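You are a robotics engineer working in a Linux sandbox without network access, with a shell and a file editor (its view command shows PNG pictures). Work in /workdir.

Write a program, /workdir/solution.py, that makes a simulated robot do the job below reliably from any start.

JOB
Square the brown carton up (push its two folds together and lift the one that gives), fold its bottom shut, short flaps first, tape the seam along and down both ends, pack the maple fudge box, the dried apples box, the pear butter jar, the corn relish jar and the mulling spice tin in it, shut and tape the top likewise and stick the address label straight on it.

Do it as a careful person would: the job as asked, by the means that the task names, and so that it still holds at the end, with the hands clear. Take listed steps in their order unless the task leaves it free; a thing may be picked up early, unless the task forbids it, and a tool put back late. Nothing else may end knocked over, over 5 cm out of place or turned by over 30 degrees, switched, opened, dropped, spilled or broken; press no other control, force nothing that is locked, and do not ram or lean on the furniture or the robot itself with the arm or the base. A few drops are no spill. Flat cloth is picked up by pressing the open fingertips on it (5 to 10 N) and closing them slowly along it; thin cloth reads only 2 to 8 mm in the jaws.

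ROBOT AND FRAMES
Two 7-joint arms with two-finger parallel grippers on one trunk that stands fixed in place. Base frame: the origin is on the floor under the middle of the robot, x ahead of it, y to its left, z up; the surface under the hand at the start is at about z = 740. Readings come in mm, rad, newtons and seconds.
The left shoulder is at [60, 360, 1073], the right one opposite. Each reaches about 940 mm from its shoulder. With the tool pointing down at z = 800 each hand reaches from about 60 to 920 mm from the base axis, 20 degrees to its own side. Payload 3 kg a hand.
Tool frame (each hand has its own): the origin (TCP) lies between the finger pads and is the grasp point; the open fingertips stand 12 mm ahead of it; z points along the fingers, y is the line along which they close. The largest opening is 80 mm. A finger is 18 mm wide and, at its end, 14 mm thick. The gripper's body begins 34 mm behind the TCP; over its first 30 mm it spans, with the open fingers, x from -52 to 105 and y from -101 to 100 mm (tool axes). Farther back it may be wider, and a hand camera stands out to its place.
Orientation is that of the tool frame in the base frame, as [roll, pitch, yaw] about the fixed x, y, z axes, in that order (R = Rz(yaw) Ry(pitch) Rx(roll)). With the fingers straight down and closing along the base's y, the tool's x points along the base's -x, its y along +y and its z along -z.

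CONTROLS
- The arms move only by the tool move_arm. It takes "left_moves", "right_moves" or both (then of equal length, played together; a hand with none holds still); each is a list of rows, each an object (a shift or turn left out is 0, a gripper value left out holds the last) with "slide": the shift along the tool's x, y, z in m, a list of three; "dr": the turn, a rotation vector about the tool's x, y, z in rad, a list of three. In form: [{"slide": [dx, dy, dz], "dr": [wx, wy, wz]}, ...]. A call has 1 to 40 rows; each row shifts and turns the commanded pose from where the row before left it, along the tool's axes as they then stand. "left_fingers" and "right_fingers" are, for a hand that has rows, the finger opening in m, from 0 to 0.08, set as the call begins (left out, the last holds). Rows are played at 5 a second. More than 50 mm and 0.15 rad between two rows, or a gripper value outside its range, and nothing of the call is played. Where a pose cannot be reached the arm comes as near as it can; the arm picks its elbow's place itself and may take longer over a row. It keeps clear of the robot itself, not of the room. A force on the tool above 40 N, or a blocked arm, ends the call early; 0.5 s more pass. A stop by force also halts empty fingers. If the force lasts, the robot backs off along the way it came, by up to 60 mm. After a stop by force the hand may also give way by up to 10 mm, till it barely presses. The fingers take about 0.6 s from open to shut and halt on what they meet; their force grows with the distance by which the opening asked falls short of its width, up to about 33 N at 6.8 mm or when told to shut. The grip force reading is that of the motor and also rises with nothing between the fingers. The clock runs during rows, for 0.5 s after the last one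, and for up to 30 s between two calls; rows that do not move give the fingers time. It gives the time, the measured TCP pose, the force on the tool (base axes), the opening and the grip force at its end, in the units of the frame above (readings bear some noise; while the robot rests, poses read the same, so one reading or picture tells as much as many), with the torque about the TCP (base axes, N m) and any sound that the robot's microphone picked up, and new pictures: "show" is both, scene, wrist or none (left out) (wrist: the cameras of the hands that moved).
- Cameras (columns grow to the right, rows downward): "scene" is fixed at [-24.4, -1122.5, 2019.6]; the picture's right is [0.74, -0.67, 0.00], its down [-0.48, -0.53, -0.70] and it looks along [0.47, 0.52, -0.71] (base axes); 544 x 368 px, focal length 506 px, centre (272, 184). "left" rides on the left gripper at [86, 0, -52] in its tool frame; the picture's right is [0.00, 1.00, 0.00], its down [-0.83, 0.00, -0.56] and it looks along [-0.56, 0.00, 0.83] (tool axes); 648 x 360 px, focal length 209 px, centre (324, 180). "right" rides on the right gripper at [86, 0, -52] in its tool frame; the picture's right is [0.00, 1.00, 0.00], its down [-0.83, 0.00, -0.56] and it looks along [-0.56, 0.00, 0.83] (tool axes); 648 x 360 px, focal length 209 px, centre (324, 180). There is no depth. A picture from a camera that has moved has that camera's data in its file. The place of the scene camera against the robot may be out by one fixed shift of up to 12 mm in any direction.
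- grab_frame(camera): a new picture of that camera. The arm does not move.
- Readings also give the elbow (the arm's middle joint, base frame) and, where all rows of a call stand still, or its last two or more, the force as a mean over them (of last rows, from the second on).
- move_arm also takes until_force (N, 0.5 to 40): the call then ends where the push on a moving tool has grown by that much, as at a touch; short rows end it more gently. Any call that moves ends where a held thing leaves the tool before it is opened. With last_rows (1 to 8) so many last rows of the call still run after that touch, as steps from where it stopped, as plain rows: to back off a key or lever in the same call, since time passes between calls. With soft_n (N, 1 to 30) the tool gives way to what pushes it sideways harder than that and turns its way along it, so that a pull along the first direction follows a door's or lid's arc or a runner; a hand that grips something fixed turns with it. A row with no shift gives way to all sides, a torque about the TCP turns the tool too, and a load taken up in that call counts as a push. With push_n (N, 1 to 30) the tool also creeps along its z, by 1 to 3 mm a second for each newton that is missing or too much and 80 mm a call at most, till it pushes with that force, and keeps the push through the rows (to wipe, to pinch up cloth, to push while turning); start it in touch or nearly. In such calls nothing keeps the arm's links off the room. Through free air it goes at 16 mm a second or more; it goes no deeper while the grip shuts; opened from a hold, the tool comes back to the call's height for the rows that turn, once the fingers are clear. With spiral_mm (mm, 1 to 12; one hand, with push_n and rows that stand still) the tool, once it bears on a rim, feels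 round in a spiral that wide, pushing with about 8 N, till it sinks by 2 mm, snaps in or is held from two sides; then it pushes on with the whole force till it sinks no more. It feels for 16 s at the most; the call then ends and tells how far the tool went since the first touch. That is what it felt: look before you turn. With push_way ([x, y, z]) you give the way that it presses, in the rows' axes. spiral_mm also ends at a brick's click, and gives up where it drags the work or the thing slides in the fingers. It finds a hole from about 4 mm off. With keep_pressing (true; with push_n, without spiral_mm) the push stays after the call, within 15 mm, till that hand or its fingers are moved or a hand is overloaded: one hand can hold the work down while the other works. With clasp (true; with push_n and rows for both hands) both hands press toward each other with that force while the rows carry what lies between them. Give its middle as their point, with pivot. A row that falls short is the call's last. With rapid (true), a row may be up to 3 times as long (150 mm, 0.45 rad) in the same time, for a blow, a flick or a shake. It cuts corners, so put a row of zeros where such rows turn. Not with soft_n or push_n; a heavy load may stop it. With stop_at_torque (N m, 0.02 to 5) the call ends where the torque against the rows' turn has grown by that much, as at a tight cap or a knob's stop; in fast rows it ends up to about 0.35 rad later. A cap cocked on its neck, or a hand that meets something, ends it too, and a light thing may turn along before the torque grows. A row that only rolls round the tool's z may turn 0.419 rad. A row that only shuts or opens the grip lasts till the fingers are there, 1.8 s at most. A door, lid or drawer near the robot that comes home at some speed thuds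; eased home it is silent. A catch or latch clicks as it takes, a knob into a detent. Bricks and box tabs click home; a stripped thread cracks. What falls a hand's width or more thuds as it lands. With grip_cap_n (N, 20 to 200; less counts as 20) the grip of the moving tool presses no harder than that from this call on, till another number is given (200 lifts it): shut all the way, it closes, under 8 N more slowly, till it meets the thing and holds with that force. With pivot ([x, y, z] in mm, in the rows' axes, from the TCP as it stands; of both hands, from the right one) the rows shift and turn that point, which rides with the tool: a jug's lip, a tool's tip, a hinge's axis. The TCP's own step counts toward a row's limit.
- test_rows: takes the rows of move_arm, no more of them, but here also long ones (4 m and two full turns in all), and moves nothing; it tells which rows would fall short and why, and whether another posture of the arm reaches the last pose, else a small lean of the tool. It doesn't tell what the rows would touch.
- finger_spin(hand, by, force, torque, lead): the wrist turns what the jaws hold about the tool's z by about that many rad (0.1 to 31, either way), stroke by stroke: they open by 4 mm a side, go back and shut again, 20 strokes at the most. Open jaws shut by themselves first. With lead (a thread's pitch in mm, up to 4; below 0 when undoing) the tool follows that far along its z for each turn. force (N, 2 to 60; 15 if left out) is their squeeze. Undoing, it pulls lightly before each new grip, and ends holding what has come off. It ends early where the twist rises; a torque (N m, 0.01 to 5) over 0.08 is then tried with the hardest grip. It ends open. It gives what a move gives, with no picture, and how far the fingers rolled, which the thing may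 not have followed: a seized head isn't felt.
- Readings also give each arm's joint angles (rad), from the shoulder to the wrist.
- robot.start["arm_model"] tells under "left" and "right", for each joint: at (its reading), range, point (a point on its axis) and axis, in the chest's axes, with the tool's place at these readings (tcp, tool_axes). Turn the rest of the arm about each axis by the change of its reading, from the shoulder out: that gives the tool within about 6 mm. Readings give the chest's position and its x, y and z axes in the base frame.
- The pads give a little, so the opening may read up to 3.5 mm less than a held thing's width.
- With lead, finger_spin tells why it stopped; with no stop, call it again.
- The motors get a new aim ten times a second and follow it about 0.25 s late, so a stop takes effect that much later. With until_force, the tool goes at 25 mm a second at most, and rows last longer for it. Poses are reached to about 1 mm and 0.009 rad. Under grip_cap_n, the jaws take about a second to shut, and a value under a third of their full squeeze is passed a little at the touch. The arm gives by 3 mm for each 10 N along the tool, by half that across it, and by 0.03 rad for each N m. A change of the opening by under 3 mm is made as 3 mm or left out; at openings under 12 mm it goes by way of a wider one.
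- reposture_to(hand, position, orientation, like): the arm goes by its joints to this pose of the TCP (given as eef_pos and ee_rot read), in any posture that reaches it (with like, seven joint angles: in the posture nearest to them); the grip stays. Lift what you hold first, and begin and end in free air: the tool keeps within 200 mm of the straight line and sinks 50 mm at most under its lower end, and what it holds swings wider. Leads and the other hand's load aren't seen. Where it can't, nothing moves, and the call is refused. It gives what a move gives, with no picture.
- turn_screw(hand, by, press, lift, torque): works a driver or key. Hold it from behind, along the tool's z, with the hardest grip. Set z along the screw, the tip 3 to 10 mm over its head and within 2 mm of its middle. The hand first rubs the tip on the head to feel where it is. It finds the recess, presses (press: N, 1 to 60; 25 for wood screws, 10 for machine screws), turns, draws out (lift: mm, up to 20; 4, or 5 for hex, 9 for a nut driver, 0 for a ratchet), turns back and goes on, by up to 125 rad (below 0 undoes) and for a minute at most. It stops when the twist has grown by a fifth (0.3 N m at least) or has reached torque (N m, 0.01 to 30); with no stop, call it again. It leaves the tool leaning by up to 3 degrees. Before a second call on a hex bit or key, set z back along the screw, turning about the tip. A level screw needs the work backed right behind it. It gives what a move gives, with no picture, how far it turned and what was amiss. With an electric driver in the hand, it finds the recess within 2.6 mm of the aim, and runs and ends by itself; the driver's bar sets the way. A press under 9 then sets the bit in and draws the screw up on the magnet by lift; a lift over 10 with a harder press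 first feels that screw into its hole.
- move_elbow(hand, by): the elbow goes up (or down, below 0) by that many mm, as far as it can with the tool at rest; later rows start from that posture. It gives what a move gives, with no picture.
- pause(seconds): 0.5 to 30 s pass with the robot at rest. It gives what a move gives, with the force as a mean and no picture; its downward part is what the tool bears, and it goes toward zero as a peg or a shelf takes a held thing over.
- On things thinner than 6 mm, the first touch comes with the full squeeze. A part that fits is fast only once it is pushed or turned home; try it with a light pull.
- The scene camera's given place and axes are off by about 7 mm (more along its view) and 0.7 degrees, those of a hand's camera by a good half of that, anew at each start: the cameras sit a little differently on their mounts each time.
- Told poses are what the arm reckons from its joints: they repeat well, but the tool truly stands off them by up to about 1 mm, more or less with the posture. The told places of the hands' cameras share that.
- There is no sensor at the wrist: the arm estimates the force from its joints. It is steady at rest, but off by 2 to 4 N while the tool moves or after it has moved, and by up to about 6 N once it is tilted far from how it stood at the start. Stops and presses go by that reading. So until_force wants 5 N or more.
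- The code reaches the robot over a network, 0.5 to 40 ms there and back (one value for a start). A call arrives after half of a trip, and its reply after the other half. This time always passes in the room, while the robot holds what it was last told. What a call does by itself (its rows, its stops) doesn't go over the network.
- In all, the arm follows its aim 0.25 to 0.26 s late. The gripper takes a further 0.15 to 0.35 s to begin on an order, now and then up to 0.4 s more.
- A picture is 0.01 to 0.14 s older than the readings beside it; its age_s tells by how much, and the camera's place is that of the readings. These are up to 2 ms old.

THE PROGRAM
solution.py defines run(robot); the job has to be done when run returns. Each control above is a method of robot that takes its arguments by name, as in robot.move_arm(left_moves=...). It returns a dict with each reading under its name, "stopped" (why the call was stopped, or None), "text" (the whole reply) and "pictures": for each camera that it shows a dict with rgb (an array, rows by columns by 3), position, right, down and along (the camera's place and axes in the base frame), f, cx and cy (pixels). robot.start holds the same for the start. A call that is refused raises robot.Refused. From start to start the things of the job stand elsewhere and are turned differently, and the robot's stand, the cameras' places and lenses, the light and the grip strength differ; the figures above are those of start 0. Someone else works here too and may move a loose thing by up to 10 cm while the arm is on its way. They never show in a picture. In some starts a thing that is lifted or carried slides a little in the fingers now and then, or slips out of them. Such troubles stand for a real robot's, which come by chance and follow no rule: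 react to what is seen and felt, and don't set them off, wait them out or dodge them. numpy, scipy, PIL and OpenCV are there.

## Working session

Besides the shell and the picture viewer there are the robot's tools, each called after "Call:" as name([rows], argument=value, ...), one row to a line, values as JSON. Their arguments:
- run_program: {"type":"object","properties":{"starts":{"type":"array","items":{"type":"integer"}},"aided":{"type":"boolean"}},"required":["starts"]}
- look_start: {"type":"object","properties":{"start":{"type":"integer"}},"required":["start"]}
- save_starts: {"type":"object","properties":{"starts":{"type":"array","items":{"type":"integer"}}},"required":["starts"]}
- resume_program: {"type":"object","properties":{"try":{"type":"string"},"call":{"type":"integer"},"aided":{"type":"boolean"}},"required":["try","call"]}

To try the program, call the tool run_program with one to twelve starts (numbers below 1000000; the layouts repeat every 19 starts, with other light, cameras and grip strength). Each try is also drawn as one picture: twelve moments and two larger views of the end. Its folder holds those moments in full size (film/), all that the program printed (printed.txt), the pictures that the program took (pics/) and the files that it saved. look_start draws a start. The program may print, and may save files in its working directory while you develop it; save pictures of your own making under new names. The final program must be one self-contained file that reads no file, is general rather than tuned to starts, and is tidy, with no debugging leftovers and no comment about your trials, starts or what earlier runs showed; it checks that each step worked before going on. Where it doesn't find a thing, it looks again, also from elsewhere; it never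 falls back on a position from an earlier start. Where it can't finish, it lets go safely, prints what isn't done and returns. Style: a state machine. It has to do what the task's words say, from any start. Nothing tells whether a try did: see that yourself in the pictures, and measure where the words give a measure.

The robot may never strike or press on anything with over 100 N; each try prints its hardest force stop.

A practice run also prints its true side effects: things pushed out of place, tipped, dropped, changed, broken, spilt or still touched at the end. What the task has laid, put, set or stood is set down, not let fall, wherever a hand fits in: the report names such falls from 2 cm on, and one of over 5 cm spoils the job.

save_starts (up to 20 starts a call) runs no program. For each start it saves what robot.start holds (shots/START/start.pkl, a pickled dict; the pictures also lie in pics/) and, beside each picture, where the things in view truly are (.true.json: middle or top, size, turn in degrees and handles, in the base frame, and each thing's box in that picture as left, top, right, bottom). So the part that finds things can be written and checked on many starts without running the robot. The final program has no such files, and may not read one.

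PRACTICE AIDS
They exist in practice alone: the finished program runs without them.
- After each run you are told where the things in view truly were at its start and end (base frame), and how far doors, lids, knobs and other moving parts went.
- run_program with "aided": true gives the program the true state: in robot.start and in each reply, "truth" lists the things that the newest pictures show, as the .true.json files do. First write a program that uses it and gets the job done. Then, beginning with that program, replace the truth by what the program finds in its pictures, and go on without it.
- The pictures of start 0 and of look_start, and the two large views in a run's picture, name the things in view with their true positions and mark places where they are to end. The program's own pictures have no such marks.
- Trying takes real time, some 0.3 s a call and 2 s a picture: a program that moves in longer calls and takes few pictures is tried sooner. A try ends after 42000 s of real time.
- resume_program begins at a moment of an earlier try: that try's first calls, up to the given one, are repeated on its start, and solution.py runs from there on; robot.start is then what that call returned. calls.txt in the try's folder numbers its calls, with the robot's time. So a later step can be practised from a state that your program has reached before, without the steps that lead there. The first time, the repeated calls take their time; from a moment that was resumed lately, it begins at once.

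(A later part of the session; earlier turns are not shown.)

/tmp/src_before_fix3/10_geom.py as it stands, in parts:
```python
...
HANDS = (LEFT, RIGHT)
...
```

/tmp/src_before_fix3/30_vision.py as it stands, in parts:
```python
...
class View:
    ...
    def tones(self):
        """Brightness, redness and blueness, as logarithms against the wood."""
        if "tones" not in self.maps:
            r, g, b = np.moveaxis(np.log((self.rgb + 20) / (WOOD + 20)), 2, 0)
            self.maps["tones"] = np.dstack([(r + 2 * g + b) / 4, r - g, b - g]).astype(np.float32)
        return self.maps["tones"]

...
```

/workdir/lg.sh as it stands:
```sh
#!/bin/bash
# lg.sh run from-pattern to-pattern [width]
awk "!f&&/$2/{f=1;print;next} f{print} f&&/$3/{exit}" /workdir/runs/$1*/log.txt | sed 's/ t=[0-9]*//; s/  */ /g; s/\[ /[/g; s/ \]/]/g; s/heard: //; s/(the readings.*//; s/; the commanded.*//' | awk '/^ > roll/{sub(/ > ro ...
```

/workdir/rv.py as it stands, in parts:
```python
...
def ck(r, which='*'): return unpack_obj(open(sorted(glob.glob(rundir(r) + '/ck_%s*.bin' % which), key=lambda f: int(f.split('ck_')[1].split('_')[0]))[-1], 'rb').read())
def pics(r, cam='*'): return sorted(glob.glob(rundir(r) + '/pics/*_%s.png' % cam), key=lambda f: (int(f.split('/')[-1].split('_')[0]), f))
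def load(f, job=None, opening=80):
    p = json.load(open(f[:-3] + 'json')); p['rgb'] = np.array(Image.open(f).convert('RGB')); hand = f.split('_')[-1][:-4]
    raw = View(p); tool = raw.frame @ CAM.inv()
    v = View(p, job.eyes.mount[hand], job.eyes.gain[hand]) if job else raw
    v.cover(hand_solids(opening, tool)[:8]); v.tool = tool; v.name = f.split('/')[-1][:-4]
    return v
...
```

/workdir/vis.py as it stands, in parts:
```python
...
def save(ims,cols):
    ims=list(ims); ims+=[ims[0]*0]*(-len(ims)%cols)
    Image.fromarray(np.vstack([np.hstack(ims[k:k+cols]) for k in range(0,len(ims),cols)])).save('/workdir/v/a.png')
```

```bash
cd /workdir; grep -m1 "> edges" runs/104_start64/log.txt | cut -c1-200; ./lg.sh 104_start64 "== square" "== give_up" 260 | head -48
```

```text
 > edges 539.0 399.0 sites [ 628. -125.] [616. -70.] label [58.5  0.5 75. ] yaw+90 tilt0 flat [-0.6 -1.8  2. ] yaw-0 tilt0 gun [ 0.7 -5.1 29. ] yaw+2 tilt0 [ 1.   0.6 1 [-0.6  1.  2 [ 0.6  1.  2 [ 1.4

== square #84 [1 -13 2 135 0 58 3] [14 17 -2 120 0 41 11]
 #85 L[630 5 823] e[0.3 0.2 1.1] F[-1.5 0.5 -0.9] w59.6 R[630 -406 821] e[0.1 0.3 -1.] F[0.1 1.4 0.1] w60.1 
 >#87 see_lying [630.4 -129.3] -90.4 op3 true [-3.3 -2.4 2.] yaw+0 tilt0 kw178 lw2 rw2 sc0.43 3.2s
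 #88 L[632 -1 758] e[0.5 -0.5 0.2] F[-2.4 0. -0.5] w59.6 R[628 -409 759] e[-0.2 -0.5 1.4] F[0.2 -0.3 1.1] w60.1 
 #89 L[635 0 753] e[4.3 12.2 2.4] F[-3.2 25.8 10.9] w59.6 R[629 -377 755] e[0.4 -14.7 1.] F[-1. -28.8 1.1] w60.1 
 #90 L[635 1 754] e[3.8 11.7 2.5] F[-0.7 22.6 7.4] w59.5 R[629 -370 795] e[0.3 -10. 1.5] F[0.1 -18.8 2.3] w60.1 
 #91 L[631 -4 755] e[0. 2.2 -1.4] F[-1.5 4.6 -0.5] w59.6 R[629 -281 891] e[-0.8 -0.5 1.1] F[0. -2.3 0.3] w60.1 
 #92 L[631 -7 754] e[-0.1 1.2 -0.4] F[1.2 3.5 -1.5] w59.6 R[629 -374 807] e[-0. -2.2 0.8] F[0.1 -2. 1.1] w60.1 
 #93 L[631 15 891] e[-0.1 0.1 -1.3] F[-2. -0.6 -2.1] w59.6 R[629 -418 892] e[0.5 -0. 0.2] F[0.2 1.2 -0.5] w60.1 
 >#95 see_lying [623.5 -124.7] -90.5 op25 true [-1.7 2.4 2.] yaw+0 tilt0 kw155 lw24 rw24 sc0.35 6.5s
 (84 s)
== stand #95 [14 34 19 99 -14 48 -50] [-11 18 5 122 -2 39 -93]
 #96 L[624 20 911] e[-0.6 0.7 -0.7] F[-1.3 0.1 -1.3] w59.6 R[621 -413 893] e[0.2 0.5 0.6] F[0.8 1.2 0.] w60.1 
 #97 L[446 -158 758] e[-2.1 0.3 15.7] F[-2.1 0.4 -1.2] w27.7 left hand out of reach, approached as far as the arm can: row 16 (row 16: the arm would meet the robot's body; short by 16.0 mm and 0.0 rad)
 (11 s)
== recover #97 [75 57 -6 102 -105 79 72] [-10 17 5 124 -2 38 -93]
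 #98 R[621 -414 973] e[-1. -0.6 0.2] F[0.2 1.4 -1.8] w60.1 
 #99 repose R[540 -480 1060] e[-81.3 -66.3 87.7] F[0.3 0.4 1.] w60.1 
 #100 L[446 -158 758] e[30.2 -0.2 -214.4] F[-1.8 0.4 -1.4] w27.7 left hand out of reach, approached as far as the arm can: row 1 (row 1: the arm would meet the robot's body; short by 15.0 mm and 0.0 rad)
 #101 repose L[520 330 1060] e[74.3 487.6 301.8] F[0.6 -1.3 -2.1] w27.7 
 #102 L[620 150 1010] e[0.3 0.4 -0.1] F[-1.6 1.6 -0.6] w79.9 R[620 -380 1009] e[0.1 -0.3 -0.8] F[0. 1.4 -0.4] w79.9 
 #105 L[700 130 960] e[-0.5 -0.3 0.3] F[-1.7 1.5 0.6] w79.9 R[700 -481 960] e[-0.4 -0.8 0.5] F[-1. 1.2 -0.4] w79.9 
 #108 L[621 -20 960] e[1.1 0.3 0.] F[-1.2 2.2 -0.8] w79.9 R[700 -449 960] e[0.1 0.6 0.4] F[0.1 0.5 -0.2] w79.9 
 >#110 see_lying [623.5 -124.7] -90.5 op25 true [-31.1 49.2 2.] yaw-29 tilt0 kw156 lb0 lt0 lw24 sc0.20 59.2s
 (99 s)
== recover #110 [35 28 0 94 -5 57 98] [-20 23 12 103 0 53 -88]
 #111 R[700 -452 990] e[-0.1 0.1 -0.4] F[-0.6 0.7 -0.4] w79.9 
 #112 repose R[540 -480 1060] e[-160.1 -27.9 70.1] F[-0.5 0.8 -1.] w79.9 
 #113 L[619 -22 990] e[-0.5 -0. 0.1] F[-0.6 0.4 -2.9] w79.9 
 #114 repose L[520 330 1060] e[-100. 352.5 70.1] F[-2.6 -1.9 -0.1] w79.9 
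 #115 L[641 139 930] e[0.9 -0.7 0.2] F[-0.8 0.7 -0.5] w79.9 R[700 -230 949] e[0.4 0.3 -0.9] F[0. 1.3 -0.1] w79.9 
 #118 L[619 150 1011] e[-0.7 0. 0.6] F[-0.1 1.4 -1.9] w79.9 R[619 -381 1011] e[-0.9 -0.9 0.9] F[-0.1 0.7 -0.1] w79.9 
 #121 L[701 130 960] e[0.6 0. -0.1] F[-1.4 0.1 0.] w79.9 R[701 -479 959] e[0.9 0.6 -1.1] F[-2. 0.2 0.] w79.9 
 >#123 see_lying [623.5 -124.7] -90.5 op25 true [-31.1 49.2 2.] yaw-29 tilt0 lb0 lt0 lw24 sc0.23 58.3s
 (116 s)
== recover #123 [13 37 13 80 -24 76 -45] [-7 29 -9 92 24 69 52]
 #124 R[702 -490 988] e[-0.7 -0.2 0.5] F[-1.2 0.9 0.5] w79.9 
 #125 repose R[540 -480 1060] e[-163.3 10. 73.2] F[0.1 2.2 -0.7] w79.9 
 #126 L[703 120 989] e[0.2 0. 0.9] F[-1.1 3.1 -1.4] w79.9 
 #127 repose L[520 330 1060] e[-182.7 210. 71.8] F[-0.9 -0.7 -0.9] w79.9 
 #128 L[600 270 940] e[0.3 0.5 0.] F[-2.9 1.2 -2.2] w79.9 R[669 -600 948] e[-0.6 -0.3 -1.6] F[-0.3 0.6 0.2] w79.9 
 #131 L[640 140 930] e[-0.5 0. -0.4] F[-1.9 0.7 -0.1] w79.9 R[702 -230 952] e[1.7 -0.1 2.] F[-0.3 0.7 -0.2] w79.9 
 #134 L[619 150 1010] e[-1. 0.3 0.3] F[-1.8 0.5 -1.5] w79.9 R[619 -380 1010] e[-0.7 -0.4 -0.3] F[-0.2 0.7 -0.1] w79.9 
 >#136 see_lying [623.5 -124.7] -90.5 op25 true [-31.1 49.2 2.] yaw-29 tilt0 kw156 lb0 lw24 rw24 sc0.25 59.8s
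 (106 s)
== recover #136 [14 11 6 112 -1 55 21] [1 5 -4 120 0 53 -2]
 #137 R[620 -380 1040] e[0.2 0.1 0.1] F[-1.1 0.8 0.2] w79.9 
```

```bash
cd /workdir && grep -m1 "> edges" runs/104_start71/log.txt | cut -c1-200; ./lg.sh 104_start71 "== flip" "== recover" 220; grep -E "see_good|^== clear|^== recover" runs/104_start71/log.txt | head -24 | tr -s ' ' | cut -c1-130; sed -n 60,232p src/50_plan.py
```

```text
 > edges 577.0 697.0 sites [ 658. -175.] [653. -70.] label [57.9  1.  75. ] yaw-89 tilt0 flat [ 0.3 -1.3  2. ] yaw-0 tilt0 gun [ 2.5 -2.9 29. ] yaw+1 tilt0 [ 0.1  0.8 1 [ 1.1  0.5 2 [ 0.4  1.2 2 [-0.4

== flip #275 [17 17 16 98 -5 65 -36] [1 19 3 94 -1 66 -104]
 (0 s)
== swivel #275 [17 17 16 98 -5 65 -36] [1 19 3 94 -1 66 -104]
 #276 L[519 330 1060] e[-0.8 0.2 -0.5] F[1.1 -1. -1.] w79.5 
 #277 repose L[520 330 1060] e[0.9 -0.4 0.1] F[0.8 -1. -0.9] w79.5 
 #278 R[615 -304 1000] e[-0. 1. -0.2] F[-0.4 -1.5 0.8] w79.9 
 >#280 see_carton [658.6 -141.6] 149.1 sk89 [90 90 90 90] true [0.4 76.4 131.] yaw+1 tilt90 fb89 ft0 kb90 kw92 lb89 lw87 rb89 rw87 sc0.55 2.1s
 #281 R[644 -254 848] e[0.1 0. 0.6] F[0.1 -0.8 0.8] w79.9 
 #282 R[691 -209 848] e[-0.1 0.2 0.9] F[-2.7 -2.4 -0.8] w79.9 
 #283 R[672 -278 1000] e[-0.3 -0.8 0.1] F[-0.7 0.5 -0.3] w79.9 
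 #284 L[581 43 1059] e[0.5 0.4 1.2] F[1. -0.3 -0.5] w79.5 R[765 -259 1059] e[-0.4 -0.2 1.2] F[-0.7 -0.2 0.4] w79.9 
 >#286 see_carton [674.8 -107.7] 163.4 sk89 [90 90 90 90] true [1.8 77.1 131.] yaw+1 tilt90 fb89 kb90 kw92 lb89 lw87 rb89 rw87 sc0.44 2.3s
 (40 s)
== flip #286 [16 11 15 105 -3 63 -23] [10 30 -3 76 1 72 -116]
 #287 L[721 48 1000] e[0.1 -0.3 0.2] F[0. -0.2 -0.7] w79.5 R[628 -264 999] e[-0.3 0. -0.5] F[-1.4 -0.4 0.5] w79.9 
 >#289 see_carton [674.4 -109.2] 162.4 sk89 [90 90 90 90] true [0.5 75.5 131.] yaw+2 tilt90 fb89 ft0 kb90 kw92 lb89 lw87 rb89 rw87 sc0.52 2.1s
 #290 L[706 -9 847] e[0.1 0.9 -0.3] F[-1. 1.1 -0.5] w79.5 R[643 -208 847] e[0.1 0.4 -0.1] F[-1.1 -1.9 0.] w79.9 
 #291 L[705 -21 847] e[3.3 3.8 -0.2] F[3.4 7.4 -0.7] w79.9 R[646 -197 847] e[-1.2 -3.3 -0.] F[-4.8 -7.8 0.5] w79.9 
 #292 L[704 -21 887] e[2.9 4.1 -0.1] F[3.2 6.8 -1.8] w79.9 R[646 -196 887] e[-1.1 -3. -0.1] F[-5.1 -6.8 -2.7] w79.9 
 #293 L[678 20 897] e[1. 4.2 -1.6] F[0.1 8.6 -4.4] w79.9 R[625 -158 898] e[0.4 -4.3 0.2] F[-0.7 -7.6 2.] w79.9 
 #294 L[681 18 867] e[2.3 3.9 1.3] F[0.4 8.4 1.9] w79.5 R[627 -158 865] e[-0.4 -3.9 -0.8] F[-2.7 -8.1 -0.4] w79.9 
 #295 L[682 19 829] e[2.6 4.6 3.6] F[0.9 10.2 7.] w79.9 R[626 -158 827] e[-1. -3.9 1.3] F[-5.9 -10.2 6.6] w79.9 
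 #296 L[682 28 826] e[-0.5 -0.4 0.1] F[-0.3 1. -1.5] w79.5 R[624 -168 825] e[0.5 -0.5 -0.5] F[-1.1 -0.1 0.] w79.9 
 #297 L[713 124 1049] e[0.6 0. -1.2] F[0. 0.6 -1.1] w79.5 R[594 -264 1049] e[0.7 -0.4 -0.4] F[-0.1 -0.6 -0.9] w79.9 
 #298 L[520 330 1058] e[-0.5 0.1 -1.7] F[0.9 -0.1 -0.9] w79.5 R[542 -481 1061] e[2.5 -0.6 0.6] F[-0.4 0. 0.] w79.9 
 #299 repose L[521 330 1060] e[1.2 0.4 1.5] F[0.9 0.3 -0.5] w79.5 
 #300 repose R[541 -480 1060] e[-1.6 0.5 -0.6] F[0. -0.1 0.5] w79.9 
 #301 L[563 82 984] e[-0.4 -0.5 -0.8] F[0.9 -0.7 -0.9] w79.5 R[742 -223 985] e[0.3 -0.3 0.2] F[-0.1 -1.2 -0.3] w79.9 
 >#303 see_carton [661.4 -73.] 164.9 sk93 [0 0 0 0] true [-4. 77.6 58.] yaw+0 tilt90 ft0 kt0 kw92 lb89 lt0 lw87 rt0 rw87 sc0.44 3.6s
 (93 s)
== fold_out #303 [14 10 15 118 -4 51 -26] [2 30 10 88 -6 61 -107]
 #304 L[676 -17 981] e[-0.4 0.3 0.] F[0. 0.4 -0.6] w59.6 R[646 -128 980] e[-0.5 0.2 -1.] F[-0.3 -1.6 0.2] w59.9 
 >#306 see_carton [661.9 -73.5] 165.2 sk93 [0 0 0 0] true [-3. 77.3 58.] yaw-0 tilt90 fb89 ft0 kt0 kw92 lt0 lw87 rt0 rw87 sc0.45 2.2s
 #307 L[678 -16 927] e[0.1 -1.1 0.7] F[1.8 -0.4 -0.2] w59.6 R[646 -132 927] e[0.3 0.3 0.7] F[-1.1 -0.3 1.2] w59.9 
 #308 L[698 50 840] e[7.7 18.2 17.4] F[2.2 0.7 3.9] w59.6 R[633 -188 827] e[-0.8 -9.1 4.7] F[-0.4 -3.5 2.3] w59.9 stopped in row 31 (left hand): the force on the tool passed its limit at 47 N 
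 (33 s)
== recover #308 [6 45 20 90 0 44 -83] [2 29 13 121 17 23 -77]

== clear #9 t=10 [39 28 -5 95 -2 56 96] [-21 23 13 103 0 52 -88]
 >#13 see_good dried [759.2 134.4] true [ 1.4 1.3 22. ] yaw+0 tilt0 sc0.81 0.4s
 >#22 see_good dried [684.8 263.8] true [ 0.3 -1.7 22. ] yaw+0 tilt0 sc0.80 0.4s
== clear #22 t=52 [-11 34 21 108 -19 40 -85] [ -7 -8 -6 129 -1 58 -13]
 >#24 see_good corn [666.2 89.7] true [-1.2 0.3 23. ] yaw+68 tilt0 sc0.26 0.4s
 >#33 see_good corn [778.6 301.8] true [-1. -0.9 23. ] yaw-72 tilt0 sc0.77 0.4s
== clear #33 t=72 [-11 48 21 83 -20 51 -91] [ -7 -8 -6 129 -1 58 -13]
 >#35 see_good maple [736.5 -46.4] true [-0.5 0.5 18. ] yaw-1 tilt0 sc0.79 0.4s
 >#44 see_good maple [657. 174.5] true [-3. 1.2 18. ] yaw+0 tilt0 sc0.60 0.4s
== recover #44 t=94 [-20 40 37 109 -21 39 -79] [ -7 -8 -6 129 -1 58 -13]
 >#57 see_good maple [659.9 176.5] true [-0.2 -1. 18. ] yaw-0 tilt0 sc0.72 0.2s
 >#57 see_good dried [684.8 263.8] true [ 0.3 -1.7 22. ] yaw-1 tilt0 sc0.69 0.2s
 >#57 see_good pear [632.6 -55.2] true [ 0.4 1.2 23. ] yaw-66 tilt0 sc0.65 0.1s
 >#57 see_good corn [779.4 302.1] true [-0.4 -1.6 23. ] yaw-72 tilt0 sc0.63 0.1s
 >#57 see_good mulli [762.2 238.8] true [-3.2 0.2 20. ] yaw-34 tilt0 sc0.60 0.1s
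== clear #57 t=112 [35 28 0 95 -5 56 98] [-20 23 13 103 0 53 -88]
 >#61 see_good pear [633.4 -55.1] true [-0.4 1.1 23. ] yaw-66 tilt0 sc0.67 0.4s
 >#70 see_good pear [741. 181.] true [-1. -0.3 23. ] yaw-26 tilt0 sc0.67 0.0s
== recover #70 t=167 [ -7 47 28 88 -26 50 -77] [ -8 -8 -5 129 0 58 -13]
 >#83 see_good maple [659.9 176.2] true [-0.5 -1. 18. ] yaw-0 tilt0 sc0.73 0.2s
 >#83 see_good dried [684.8 263.9] true [ 0.4 -1.7 22. ] yaw-1 tilt0 sc0.70 0.2s
 >#83 see_good pear [741.6 181.6] true [-0.2 -0.7 23. ] yaw-26 tilt0 sc0.69 0.1s
 >#83 see_good corn [779.4 302.1] true [-0.4 -1.6 23. ] yaw-72 tilt0 sc0.64 0.1s
 >#83 see_good mulli [760.8 238. ] true [-1.8 1. 20. ] yaw-34 tilt0 sc0.58 0.1s
        gaps = [clearance(flat_solids(frame), obstacles, 25.0) for frame in frames]
        return sum((25 - gap) ** 2 for gap in gaps) + sum(a.gap(b)[0] for a, b in zip(path, path[1:]))

    return min((path_by(shares) for shares in itertools.product((0.5, 0, 1), repeat=3)), key=cost)[1:]


Grasp = collections.namedtuple("Grasp", "yaw pitch roll depth")


def grasp_pose(good, frame, grasp):
    """The tool pose that takes a good standing at a frame, the fingers some depth down its sides."""
    R = turn(heading(grasp.yaw), grasp.roll) @ down(grasp.yaw, grasp.pitch)
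    return tips_at(frame.at(0, 0, good.shape.height - grasp.depth / 2), R, inset=grasp.depth / 2)


def grasp_room(good, pose, obstacles):
    """The clearance of the open hand as it comes down to a grasp."""
    opening = good.shape.width + SPARE_OPENING
    return min(clearance(hand_solids(opening, pose.moved(EZ * up)), obstacles, 12.0) for up in (0, 35))


def find_grasp(body, hand, good, frame, obstacles, facing, pitches, rolls, depths):
    """The plainest grasp of a good that is clear of the obstacles and in reach, or None."""
    def awkwardness(grasp):
        return abs(wrap(grasp.yaw - facing)) / 8 + abs(grasp.pitch) + 2 * abs(grasp.roll) - 2 * grasp.depth

    yaws = facing + np.arange(0, 360, 15) if good.shape.kind == "drum" else (frame.yaw, frame.yaw + 180)
    options = sorted(itertools.starmap(Grasp, itertools.product(yaws, pitches, rolls, depths)), key=awkwardness)
    best, most = None, 1.5
    for grasp in options:
        pose = grasp_pose(good, frame, grasp)
        room = grasp_room(good, pose, obstacles)
        if room > most and body.reaches(hand, pose) and body.reaches(hand, pose.moved(EZ * 90)):
            best, most = grasp, room + 1
            if room > 5:
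                break
    return best


# Where each good goes in the carton, in the order of packing: x, y and the pitch of the hand.
# The boxes fill one row; the round things come down beside them.
SLOTS = {"maple fudge box": (-56, 24, 14), "dried apples box": (59, 23, 12),
         "pear butter jar": (-62, -25, 14), "corn relish jar": (62, -25, 14),
         "mulling spice tin": (-1, -21, -10)}


class Layout:
    """What stands where on the table, and where the work is done."""

    def __init__(self, body, edges, label, gun, flat, goods):
        self.body = body
        self.front, self.left = edges
        self.label, self.flat = label, flat
        self.gun = self.gun_home = gun
        self.goods = sorted(goods, key=lambda good: list(SLOTS).index(good.name))
        feeder = feeder_solids(label)
        self.flat_site = choose_site(flat_room, feeder, self.front + 131 - OVERHANG - np.arange(0, 25, 8),
                                     np.arange(-125, -200, -10), -90)
        nearest = self.front + 76
        xs, ys = np.arange(max(nearest, 636), nearest - 1, -5), np.arange(-70, -160, -5)
        self.first_site = choose_site(standing_room, feeder, xs, ys, FIRST_YAW)
        self.pack_site = choose_site(pack_room, feeder, xs, ys, PACK_YAW)
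        x = max(nearest, 622)
        self.tape_site = choose_site(tape_room, feeder, [x], x - 792 - np.arange(0, 50, 5), TAPE_YAW)
        self.kept_free = (flat_room(self.flat_site) + standing_room(self.first_site)
                          + pack_room(self.pack_site) + tape_room(self.tape_site))

    def around(self, frame, reach):
        """The part of the table within reach of a frame."""
        x, y, _ = np.clip(frame.p, (self.front, -900, 0), (950, self.left, TABLE))
        return max(x - reach, self.front), min(x + reach, 950), max(y - reach, -900), min(y + reach, self.left)

    def obstacles(self, but=None):
        """What stands on the table, the carton aside."""
        solids = feeder_solids(self.label) + gun_solids(self.gun)
        for good in self.goods:
            if good is not but and not good.packed:
                solids += good.solids()
        return solids

    def packing_grasp(self, good, carton):
        """How the left hand takes a good when its turn to be packed has come, or None."""
        later = self.goods[self.goods.index(good) + 1:]
        obstacles = feeder_solids(self.label) + carton
        obstacles += [other.solids()[0] for other in later if not other.packed]
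        return find_grasp(self.body, LEFT, good, good.frame, obstacles, PACK_YAW + 90,
                          [SLOTS[good.name][2]], [0], [PACK_DEPTH])

    def is_ready(self, good):
        """Whether a good is out of the way and can be packed from where it stands."""
        return (clearance(good.solids(), self.kept_free) > 8
                and self.packing_grasp(good, open_carton(self.pack_site)) is not None)

    def would_be_ready(self, goods, moved, spot):
        moved.frame, before = spot, moved.frame
        ready = all(self.is_ready(good) for good in goods)
        moved.frame = before
        return ready

    def parking_grasp(self, hands, good, frame, obstacles):
        """The first of these hands that can take a good and its grasp, or None."""
        for hand in hands:
            grasp = find_grasp(self.body, hand, good, frame, obstacles, -40 if hand == LEFT else 30,
                               (0, 10, 20, 30, 40), (0, -12, 12), (22, 15))
            if grasp:
                return hand, grasp
        return None

    def free_spots(self, good, obstacles, near, yaw):
        """Places with room round them for a good and the fingers, the nearest to a point first."""
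        spots = [level(x, y, TABLE, yaw) for x in np.arange(self.front + good.shape.width / 2 + 20, 860, 12)
                 for y in np.arange(self.left - good.shape.length / 2 - 12, -250, -12)]
        spots.sort(key=lambda spot: np.linalg.norm((spot.p - near) * (0.6, 1, 0)))
        for side in (26, 16):
            half = vec(good.shape.length / 2 + 10, good.shape.width / 2 + side, 0)
            for spot in spots:
                if clearance([block(-half, half + (0, 0, 80), spot)], obstacles, 1.0) > 0:
                    yield spot

    def parking_move(self, good, carton):
        """How to carry a good to where it is ready, or to the left hand: (hand, grasp, spot), or None."""
        obstacles = self.obstacles(but=good) + carton
        hand, grasp = self.parking_grasp(HANDS, good, good.frame, obstacles) or (None, None)
        if hand is None:
            return None
        if hand == LEFT:
            spots = self.free_spots(good, obstacles, self.pack_site.at(40, -330, 0), PACK_YAW + 90)
            spots = (spot for spot in spots if clearance(good.solids(spot), self.kept_free) > 12)
        else:
            spots = self.free_spots(good, obstacles, vec(self.front + 120, 0, TABLE), 0)
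        ready = [good] + [other for other in self.goods if not other.packed and self.is_ready(other)]
        for spot in itertools.islice(spots, 200):
            pose = grasp_pose(good, spot, grasp._replace(yaw=spot.yaw, roll=0))
            if grasp_room(good, pose, obstacles) > 5 and self.body.reaches(hand, pose):
                if hand == LEFT and self.would_be_ready(ready, good, spot):
                    return hand, grasp, spot
                if hand == RIGHT and self.parking_grasp([LEFT], good, spot, obstacles):
                    return hand, grasp, spot
        return None

    def low_way(self, hand, good, start, goal, lift, carton):
        """Tool poses that carry a good at some lift over the table and round what stands on it, or None."""
        obstacles, middle = self.obstacles(but=good) + carton, halfway(hand, start, goal)
        for via in [middle] + [middle.moved(heading(yaw) * mm) for mm in (45, 90) for yaw in range(0, 360, 45)]:
            if via is middle or (via.p[0] > self.front + 50 and via.p[1] < self.left - 40):
                keys = [pose.moved(EZ * lift) for pose in (start, via, goal)]
                poses = [a.toward(b, share) for a, b in zip(keys, keys[1:]) for share in np.linspace(0.125, 1, 8)]
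                moving = (good.solids(pose @ start.inv() @ good.frame) + hand_solids(good.shape.width, pose)
                          for pose in poses)
                if all(clearance(parts, obstacles, 6.0) > 5 for parts in moving) and self.body.reaches(hand, keys[1]):
                    return keys
        return None

    def sliding_move(self, good, carton):
        """How to draw a good out of a tight place by its top: (hand, tool pose, shift), or None."""
        obstacles = self.obstacles(but=good) + carton
        shifts = [heading(180 + side) * mm for mm in (55, 80, 105) for side in (0, 30, -30, 60, -60)]
        for shift in shifts:
            way = [good.solids(good.frame.moved(shift * share))[0] for share in (0.5, 1)]
            if good.frame.p[0] + shift[0] > self.front + 50 and clearance(way, obstacles) > 4:
                if self.parking_grasp(HANDS, good, good.frame.moved(shift), obstacles):
                    break
        else:
            return None
        end = good.frame.R[:, 0] * -np.sign(good.frame.R[0, 0]) * (good.shape.length - good.shape.width) * 0.7
        for pitch, share, hand, side in itertools.product((0, 10, 20), (0, 0.6, 1.15), HANDS, (0, 45, -45)):
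            point = good.frame.at(0, 0, good.shape.height) + end * share
            yaw = yaw_of(point - self.body.chain[hand].points[1]) + side
            pose = tips_at(point, down(yaw, pitch), edge=9 if pitch else 0)
            fingers = [part for at in (pose, pose.moved(shift)) for part in hand_solids(0, at)]
            if clearance(fingers, obstacles) > 2.5 and self.body.reaches(hand, pose.moved(-EZ * 4)):
                return hand, pose, shift
        return None
```

View /workdir/runs/104_start71/film.png

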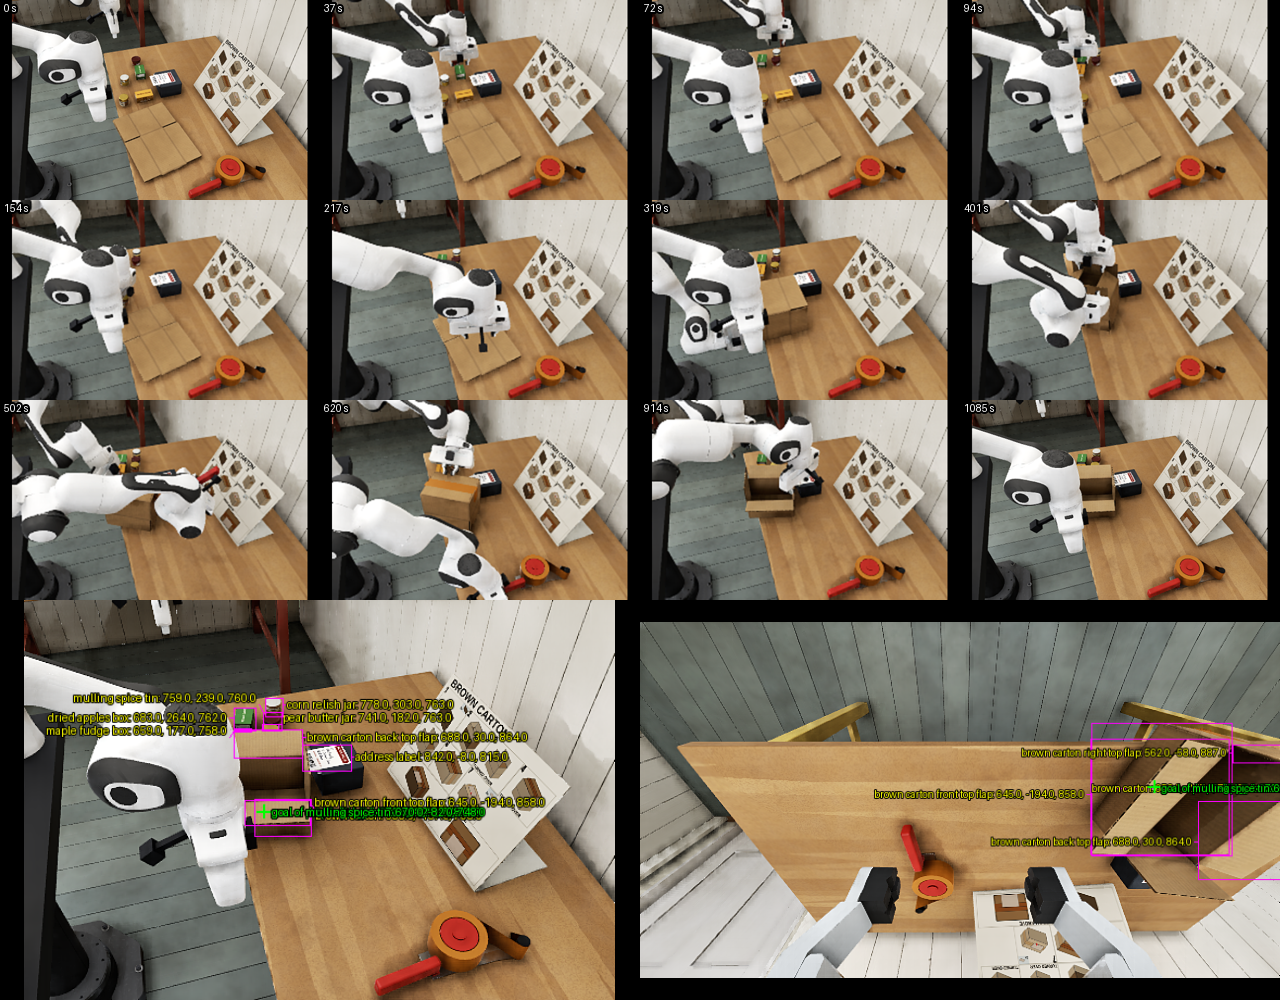

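```bash
cd /workdir && grep -n "def hand_solids" -A22 src/*.py; grep -n "def tips_at" -A8 src/*.py; grep -n "^def down" -A8 src/*.py
```

```text
src/30_vision.py:75:def hand_solids(opening, frame=Pose()):
src/30_vision.py-76-    """The gripper: pads, fingers, body, the box on its back and the camera."""
src/30_vision.py-77-    half = opening / 2
src/30_vision.py-78-    parts = [((-10, s * half, -12), (10, s * (half + 15), 12)) for s in (1, -1)]
src/30_vision.py-79-    parts += [((-11, s * half, -25), (11, s * (half + 21), -12)) for s in (1, -1)]
src/30_vision.py-80-    parts += [((-11, s * half, -38), (11, s * (half + 28), -25)) for s in (1, -1)]
src/30_vision.py-81-    parts += [((-18, -102, -58), (18, 102, -36)), ((-31, -102, -102), (31, 102, -58)),
src/30_vision.py-82-              ((-52, -15, -82), (-28, 15, -48)), ((75, -16, -106), (112, 16, -52))]
src/30_vision.py-83-    return [block(low, high, frame) for low, high in parts]
src/30_vision.py-84-
src/30_vision.py-85-
src/30_vision.py-86-# ---------------------------------------------------------------- pictures
src/30_vision.py-87-
src/30_vision.py-88-WOOD = vec(205, 155, 95)
src/30_vision.py-89-WAYS = 12
src/30_vision.py-90-
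src/30_vision.py-91-
src/30_vision.py-92-class View:
src/30_vision.py-93-    """One picture, with the place of its camera."""
src/30_vision.py-94-
src/30_vision.py-95-    def __init__(self, picture, mount=Pose(), gain=1.0):
src/30_vision.py-96-        R = np.column_stack([picture[key] for key in ("right", "down", "along")])
src/30_vision.py-97-        self.frame = Pose(picture["position"], Rotation.from_matrix(R).as_matrix()) @ mount
src/10_geom.py:119:def tips_at(point, R, edge=0.0, inset=0.0):
src/10_geom.py-120-    """The tool pose with the fingertips at a point; edge picks a spot across their width."""
src/10_geom.py-121-    return Pose(point - R @ vec(edge, 0, TIP - inset), R)
src/10_geom.py-122-
src/10_geom.py-123-
src/10_geom.py-124-class Chain:
src/10_geom.py-125-    """Kinematics of one arm, from the model that the robot gives."""
src/10_geom.py-126-
src/10_geom.py-127-    def __init__(self, model, chest):
src/10_geom.py:60:def down(yaw=0.0, tilt=0.0):
src/10_geom.py-61-    """Fingers down with the camera looking toward this yaw, and tilted that way."""
src/10_geom.py-62-    return turn(heading(yaw - 90), tilt) @ axes(-EZ, -heading(yaw))
src/10_geom.py-63-
src/10_geom.py-64-
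src/10_geom.py-65-def sin_cos(degrees):
src/10_geom.py-66-    return math.sin(math.radians(degrees)), math.cos(math.radians(degrees))
src/10_geom.py-67-
src/10_geom.py-68-
```

```bash
cd /workdir && cat /tmp/o1.py | head -70; for d in runs/104* runs/100_start{38,46,9}; do echo $d $(grep -m1 "> edges" $d/log.txt | sed 's/label.*//' | tr -s ' ') $(awk '/^== fold_out/{print l; exit} /see_carton/{l=$0}' $d/log.txt | sed 's/.*see_carton//; s/\[0 0 0 0\]//; s/tilt.*//' | tr -s ' '); done; grep -E "see_good pear|^== (pack|recover)" runs/104_start60/log.txt | tr -s ' ' | cut -c1-120 | sed 's/^\(== [a-z]* #[0-9]*\).*/\1/' | tr '\n' ' '
```

```text
import sys; sys.path.insert(0,'/workdir')
exec(open('/workdir/offline.py').read())
for i in map(int,sys.argv[1:]): simulate(i,limit=12)
runs/104_start43 > edges 541.0 401.0 sites [ 638. -125.] [636. -70.] [636.5 -68.1] 163.0 sk93 true [-4.5 78. 58. ] yaw-0
runs/104_start60 > edges 539.0 697.0 sites [ 636. -135.] [616. -70.] [619. -69.6] 162.8 sk93 true [-3.2 77.9 58. ] yaw+0
runs/104_start64 > edges 539.0 399.0 sites [ 628. -125.] [616. -70.]
runs/104_start68 > edges 539.0 303.0 sites [ 636. -125.] [636. -70.] [633.9 -68.8] 162.8 sk93 true [-4.2 77.5 57. ] yaw+0
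runs/104_start69 > edges 539.0 697.0 sites [ 636. -125.] [626. -75.] [626.4 -75.5] 163.0 sk92 true [-2.9 76. 57. ] yaw-0
runs/104_start71 > edges 577.0 697.0 sites [ 658. -175.] [653. -70.] [661.4 -73. ] 164.9 sk93 true [-4. 77.6 58. ] yaw+0
runs/100_start38 > edges 541.0 349.0 sites [ 638. -125.] [636. -70.] [638.6 -70.5] 163.3 sk92 true [-2.7 77. 57. ] yaw-0
runs/100_start46 > edges 541.0 299.0 sites [ 638. -125.] [636. -70.] [635.1 -68.8] 162.3 sk93 true [-2.7 78.1 58. ] yaw+1
runs/100_start9 > edges 539.0 449.0 sites [ 636. -125.] [636. -70.] [636.4 -71.3] 163.0 sk93 true [-2.6 75.1 57. ] yaw-0
 >#35 see_good pear [672.7 -63.3] true [-0.7 0.3 23. ] yaw+20 tilt0 sc0.59 0.4s  >#44 see_good pear [582.5 251.8] true [-2.3 -0.2 23. ] yaw+60 tilt0 sc0.62 0.3s == recover #65 == recover #70  >#84 see_good pear [582.5 251.8] true [-2.3 -0.2 23. ] yaw+60 tilt0 sc0.60 0.1s  >#84 see_good pear ('drum', 48, 48, 47) [582.5 251.8] true [-2.3 -0.2 23. ] yaw+60 tilt0 sc0.34 1.7s == recover #84  >#97 see_good pear ('drum', 48, 48, 47) [583. 253.3] true [-0.6 -0.2 23. ] yaw+60 tilt0 sc0.33 1.8s == pack #315 == pack #332 == recover #338 == recover #343  >#360 see_good pear ('drum', 48, 48, 47) [581.4 254.6] true [ 0.1 1.8 23. ] yaw+60 tilt0 sc0.28 1.5s == pack #360 == recover #368  >#385 see_good pear ('drum', 48, 48, 47) [581.4 254.3] true [-0.2 1.6 23. ] yaw+60 tilt0 sc0.26 1.6s == pack #385 == pack #402  >#405 see_good pear ('drum', 48, 48, 47) [581.4 254.3] true [-0.2 1.6 23. ] yaw+60 tilt0 sc0.23 0.5s == recover #405  >#421 see_good pear ('drum', 48, 48, 47) [581.4 254.2] true [-0.2 1.7 23. ] yaw+60 tilt0 sc0.27 1.6s == pack #421  >#424 see_good pear ('drum', 48, 48, 47) [581.4 254.2] true [-0.2 1.7 23. ] yaw+60 tilt0 sc0.19 0.6s == recover #424  >#440 see_good pear ('drum', 48, 48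, 47) [581.8 254.2] true [-0.1 1.2 23. ] yaw+60 tilt0 sc0.29 1.7s == pack #440  >#443 see_good pear ('drum', 48, 48, 47) [582.1 251. ] true [-3.1 -0.1 23. ] yaw+60 tilt0 sc0.18 0.5s == pack #457 == pack #474 == pack #491 
```

```bash
cd /workdir && cat > /tmp/t2.py <<'E'
from rv import *
ims=[]
for d in ['104_start71','104_start60','104_start69']:
    f=pics(d,'left')
    ims.append(np.hstack([np.array(Image.open(x).convert('RGB')) for x in f[1:3]])); print(f[:4])
Image.fromarray(np.vstack(ims)).resize((972,810)).save('/tmp/a.png')
E
python3 /tmp/t2.py
```

```text
['/workdir/runs/104_start71/pics/000_left.png', '/workdir/runs/104_start71/pics/002_left.png', '/workdir/runs/104_start71/pics/006_left.png', '/workdir/runs/104_start71/pics/010_left.png']
['/workdir/runs/104_start60/pics/000_left.png', '/workdir/runs/104_start60/pics/002_left.png', '/workdir/runs/104_start60/pics/006_left.png', '/workdir/runs/104_start60/pics/010_left.png']
['/workdir/runs/104_start69/pics/000_left.png', '/workdir/runs/104_start69/pics/002_left.png', '/workdir/runs/104_start69/pics/006_left.png', '/workdir/runs/104_start69/pics/010_left.png']
```

View /tmp/a.png

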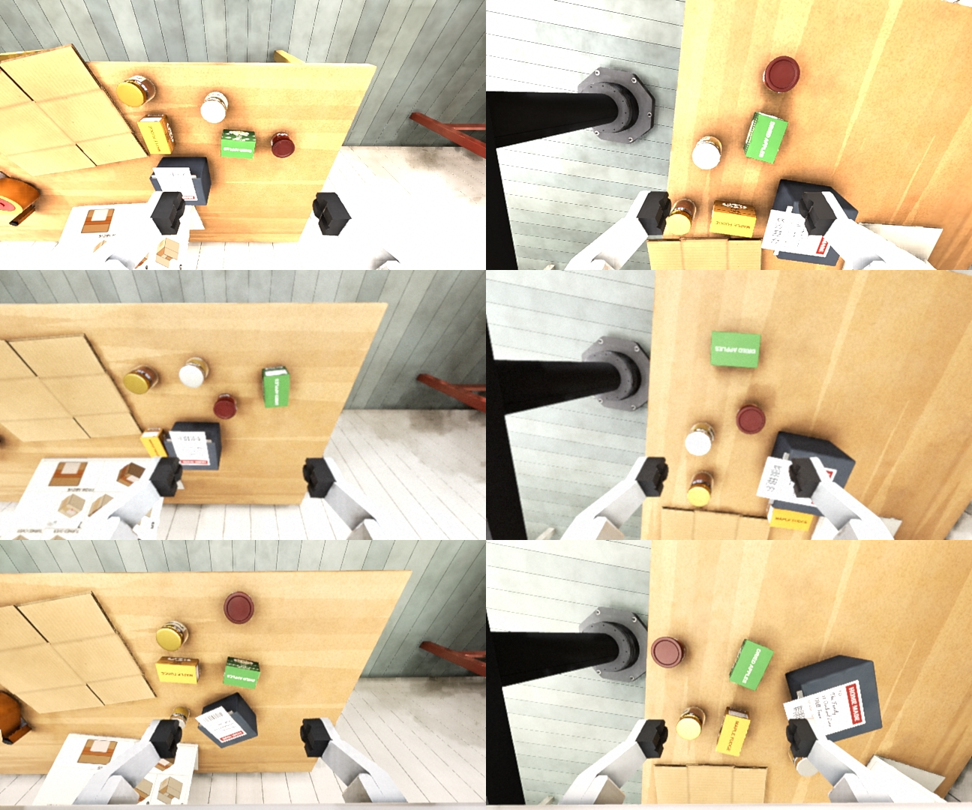

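```bash
cd /workdir && sed -n 92,150p src/30_vision.py; ls /workdir /workdir/surveys 2>/dev/null | tr '\n' ' ' | cut -c1-900; cat offline.py | head -50
```

```text
class View:
    """One picture, with the place of its camera."""

    def __init__(self, picture, mount=Pose(), gain=1.0):
        R = np.column_stack([picture[key] for key in ("right", "down", "along")])
        self.frame = Pose(picture["position"], Rotation.from_matrix(R).as_matrix()) @ mount
        self.f, self.centre = picture["f"], vec(picture["cx"], picture["cy"]) - 0.5
        self.rgb = np.asarray(picture["rgb"], np.float32) * np.float32(gain)
        self.free = np.zeros(self.rgb.shape[:2], np.uint8)
        self.free[2:-2, 2:-2] = 1
        self.maps = {}

    def pixels(self, points):
        local = (points - self.frame.p) @ self.frame.R
        depth = local[..., 2:]
        uv = local[..., :2] / np.maximum(depth, 5) * self.f + self.centre
        return np.where(depth > 5, uv, -1000)

    def rays(self, uv):
        local = np.c_[(uv - self.centre) / self.f, np.ones(len(uv))]
        return local / np.linalg.norm(local, axis=1, keepdims=True) @ self.frame.R.T

    def cover(self, solids):
        """Takes the pixels that these solids fill out of the picture."""
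        for solid in solids:
            uv = self.pixels(solid.wire)
            uv = np.clip(uv[uv[:, 0] != -1000], -5000, 5000)
            if len(uv) > 2:
                hull = cv2.convexHull(uv.astype(np.int32))
                cv2.fillConvexPoly(self.free, hull, 0)
                cv2.polylines(self.free, [hull], True, 0, 7)

    def read(self, image, points):
        """The image's values where a grid of points shows."""
        uv = self.pixels(points).astype(np.float32)
        return cv2.remap(image, uv[..., 0], uv[..., 1], cv2.INTER_LINEAR)

    def tones(self):
        """Brightness, redness and blueness, as logarithms against the wood."""
        if "tones" not in self.maps:
            r, g, b = np.moveaxis(np.log((self.rgb + 20) / (WOOD + 20)), 2, 0)
            self.maps["tones"] = np.dstack([(r + 2 * g + b) / 4, r - g, b - g]).astype(np.float32)
        return self.maps["tones"]

    def edge_maps(self, spread):
        """For each direction, how clearly (0 to 255) an edge runs within spread pixels."""
        if spread not in self.maps:
            if spread:
                size = np.ones((2 * spread + 1,) * 2, np.uint8)
                maps = [cv2.GaussianBlur(cv2.dilate(m, size), (0, 0), 0.6 * spread)
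                        for m in self.edge_maps(0)]
            else:
                steps = np.array([self.steps(math.pi * k / WAYS) for k in range(WAYS)])
                clear = np.maximum(steps - 0.6 * np.roll(steps, WAYS // 2, 0), 0)
                maps = np.tanh(np.log1p(clear / (3 * np.median(steps) + 0.002)) / 2) * self.free * 255
            self.maps[spread] = np.array(maps, np.uint8)
        return self.maps[spread]

    def steps(self, angle):
/workdir: base0.py dev.py e0.py e1.py e2.py e3.py e4.py e5.py e6.py ex.py fake.py h_bs.py h_chop.py h_dab.py h_deep.py h_lean.py h_old.py h_reach.py h_skew.py h_start.py h_top.py lay.py lg.sh log.txt mk.sh off.py offline.py old pics plan_test.py rl.sh runs rv.py shots solution.py src src_bak_0620 start0 strip.py sub.py t_goods.py t_hang.py t_survey.py t_tape.py tl.sh v vis.py vw.py 
"""runs the job on a stand-in robot with perfect perception; tells reach and clearances"""
import glob,pickle,sys,time
from dev import truth0
for f in sorted(glob.glob('/workdir/src/[0-9]*.py')): exec(compile(open(f).read(),f,'exec'))
np.set_printoptions(precision=0,suppress=True,linewidth=200)
S0=pickle.load(open('/workdir/shots/0/start.pkl','rb'))
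CH={h:Chain(S0['arm_model'][h],Pose(S0['chest position'])) for h in HANDS}
Q0={h:np.array(S0[h+'_joint angles']) for h in HANDS}
src=open('/workdir/fake.py').read(); exec(src[src.index('def _parts'):src.index('def log_call')].replace("print(s.n,s.tag,","(fails or bad or s.loud) and print(' ',s.n,s.tag,").replace("print(s.n,'repose',None if q is None else np.degrees(q).round()); ",""))
Fake.loud=False
class Never(Exception): pass
Fake.Refused=Never
EDGE={0:(540,350),1:(540,350),8:(540,300),9:(540,300),11:(540,300),10:(540,350),13:(590,450),17:(590,450),12:(540,450),15:(540,450),18:(540,450)}
def require(c,m): pass
Eyes.look=lambda s,*h,**k:[]
Eyes.shoot=lambda s,h:None
class Loud(dict):
    def __getitem__(s,k): return k=='rip' or JOB[0].state=='run_tape'
JOB=[0]
for n in ('see_good','see_label','see_carton','see_gun','holds'): setattr(Skills,n,lambda *a,**k:True)
Skills.see_lying=lambda s,v,a,r=0:(setattr(s,'opened',88 if max(a)>95 else 23 if len(a)>1 else a[0]),True)[1]
Body.can_go=lambda s,h,*p:CH[h].solve(p[-1].moved(vec(-18,0,0)),s.joints(h),rounds=100) is not None
Skills.roller_push=lambda s,w:0
Carton.tape_shown=lambda s,v:[1,1,1]
DROOP=[0]
def _hang(s,v): s.gun_grip=GUN_GRIP.swung(GUN_GRIP.at(0,0,-6),EY,-DROOP[0])
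Skills.see_gun_hanging=_hang
def _watch(s,*a,_w=Skills.watch,**k): return _w(s,*a,**k)
Carton.find_label=lambda s,v:Pose()
Skills.bear_on=lambda s,p,lean,way,give,push:(lambda x:(s.roll((x,p[1],lean)),x)[1])(-118.5*way[0])
def _rp(s,keys,depth):
    for x,h,lean,f in keys:
        a,c=sin_cos(f); s.roll((x+c*2.7,h-a*2.7,lean),step=15)
    return 2.72
Skills.roll_pressing=_rp
def draw_out(s,good,hand,pose,shift,_d=Skills.draw_out): _d(s,good,hand,pose,shift); good.frame=good.frame.moved(shift/2)
Skills.draw_out=draw_out
_grip=Body.grip
Body.grip=lambda s,h,o,**k:_grip(s,h,47 if k.get('grip_cap_n')==20 else o,**k)
def simulate(i,limit=3,loud=(),GUN=None):
    T=truth0(i); fr=lambda n:level(*T[n]['centre'][:2],740,T[n]['yaw'])
    r=Fake(); r.limit=limit; job=Job(r); JOB[0]=job; job.body.sounds=Loud(); goods=the_goods()
    for g in goods: g.frame=fr(g.name)
    r.tag='survey'
    for st in STATIONS[:3]: job.visit(st)
    L=job.layout=Layout(job.body,EDGE.get(i,(540,400)),fr('address label')@level(0,0,0,90)@Pose((-57,0,0)),GUN or level(*[(720,-690,740,10),(770,-740,740,0),(660,-620,740,25)][i%3]),fr('brown carton'),goods)
    print('LAYOUT',i,L.first_site.p[:2],L.pack_site.p[:2],L.tape_site.p[:2]); job.state='clear'
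    while job.state:
        r.tag=job.state; r.loud=job.state in loud
        r.obst={'table':(Pose(),(L.front,-1000,700),(1200,L.left,740)),'feeder':(L.label,(0,-59,0),(141,59,75))}
```

```bash
cd /workdir && ls v | tr '\n' ' ' | cut -c1-300; echo; cat t_survey.py | head -30; cat > /tmp/t4.py <<'E'
from rv import *
for d in sorted(glob.glob('/workdir/runs/104*')+glob.glob('/workdir/runs/100*')+glob.glob('/workdir/runs/092*')):
    d=d.split('/')[-1]
    try: job=ck(d,'*_clear')
    except Exception as e: continue
    out=d
    for h in HANDS:
        V=[load(f,job) for f in pics(d,h)[1:4]]
        t=np.vstack([v.tones()[v.free>0] for v in V]); raw=np.vstack([(v.rgb/job.eyes.gain[h])[v.free>0] for v in V])
        neutral=t[t[:,2]>0.6*np.percentile(t[:,2],90)]
        out+=' | g%s n%s clip%d%%'%(np.round(job.eyes.gain[h]*100).astype(int), np.round(np.median(neutral,0)*100).astype(int), 100*(raw[:,0]>253).mean())
    print(out)
E
python3 /tmp/t4.py
```

```text
a.png b.png goods.pkl s0.png s1.png 

exec(open('/workdir/rv.py').read())
import resource
def survey_run(r):
    fs=[f for f in pics(r) if 'scene' not in f and not f.split('/')[-1].startswith('000')][:6]
    V=[load(f) for f in fs]; hands=[v.name.split('_')[1] for v in V]
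    t=time.time(); m=find_mounts([(h,v,v.tool,80) for h,v in zip(hands,V)]); print('mounts',time.time()-t,{h:m[h].p for h in m})
    class E: pass
    job=E(); job.eyes=E(); job.eyes.mount=m; job.eyes.gain={}
    grid = table_grid(np.arange(600, 900, 6), np.arange(-600, 280, 6), TABLE)
    for h in HANDS: job.eyes.gain[h]=WOOD/np.median(np.vstack([v.read(v.rgb, grid)[v.read(v.free, grid) > 0] for k,v in zip(hands,V) if k==h]),0)
    return [load(f,job) for f in fs]
092_start38 | g[124 121 117] n[  1 -27  36] clip0% | g[95 92 88] n[  2 -25  34] clip7%
092_start39 | g[104 105 108] n[  3 -23  35] clip0% | g[99 94 90] n[ 10 -21  34] clip9%
092_start40 | g[114 109 108] n[  2 -26  35] clip0% | g[102  95  88] n[  3 -23  33] clip5%
092_start44 | g[110 109 105] n[  3 -26  36] clip1% | g[115 110 103] n[  4 -26  33] clip0%
092_start48 | g[116 116 111] n[  3 -27  35] clip0% | g[120 119 112] n[  5 -25  33] clip0%
092_start51 | g[96 82 72] n[  5 -15  27] clip0% | g[92 81 73] n[  4 -16  27] clip1%
100_start38 | g[124 121 117] n[  2 -27  36] clip0% | g[95 92 88] n[  2 -25  34] clip7%
100_start43 | g[128 115 108] n[  6 -25  33] clip0% | g[121 118 114] n[ 10 -25  32] clip0%
100_start46 | g[134 127 122] n[  3 -29  36] clip0% | g[128 121 115] n[ 11 -28  34] clip0%
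100_start9 | g[114 111 110] n[ -1 -27  36] clip1% | g[128 125 118] n[  9 -24  34] clip0%
104_start43 | g[128 115 108] n[  6 -25  33] clip0% | g[121 118 114] n[ 10 -25  32] clip0%
104_start60 | g[85 76 67] n[  7 -16  28] clip16% | g[94 79 66] n[  9 -15  26] clip0%
104_start64 | g[102  98 104] n[ 10 -21  34] clip0% | g[102 107 117] n[ 12 -21  35] clip0%
104_start68 | g[91 83 81] n[  5 -17  31] clip4% | g[106  95  92] n[ 14 -17  32] clip0%
104_start69 | g[85 76 69] n[  6 -16  28] clip15% | g[97 87 80] n[ 12 -18  30] clip2%
104_start71 | g[81 67 66] n[  2 -10  36] clip51% | g[109 104 101] n[ -4 -24  33] clip0%
```

```bash
cd /workdir && head -8 runs/104_start71/calls.txt | cut -c1-150; ls runs/104_start71/pics | head -16 | tr '\n' ' '; grep -c grab_frame runs/104_start71/calls.txt; ls runs/104_start71/pics/*_{left,right}.png | wc -l
```

```text
1 1.7 s move_arm
2 1.7 s grab_frame
3 1.8 s grab_frame
4 5.1 s move_arm
5 5.1 s grab_frame
6 5.1 s grab_frame
7 10.4 s move_arm
8 10.4 s grab_frame
000_left.json 000_left.png 000_right.json 000_right.png 000_scene.json 000_scene.png 002_left.json 002_left.png 003_right.json 003_right.png 006_left.json 006_left.png 007_right.json 007_right.png 010_left.json 010_left.png 120
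122
```

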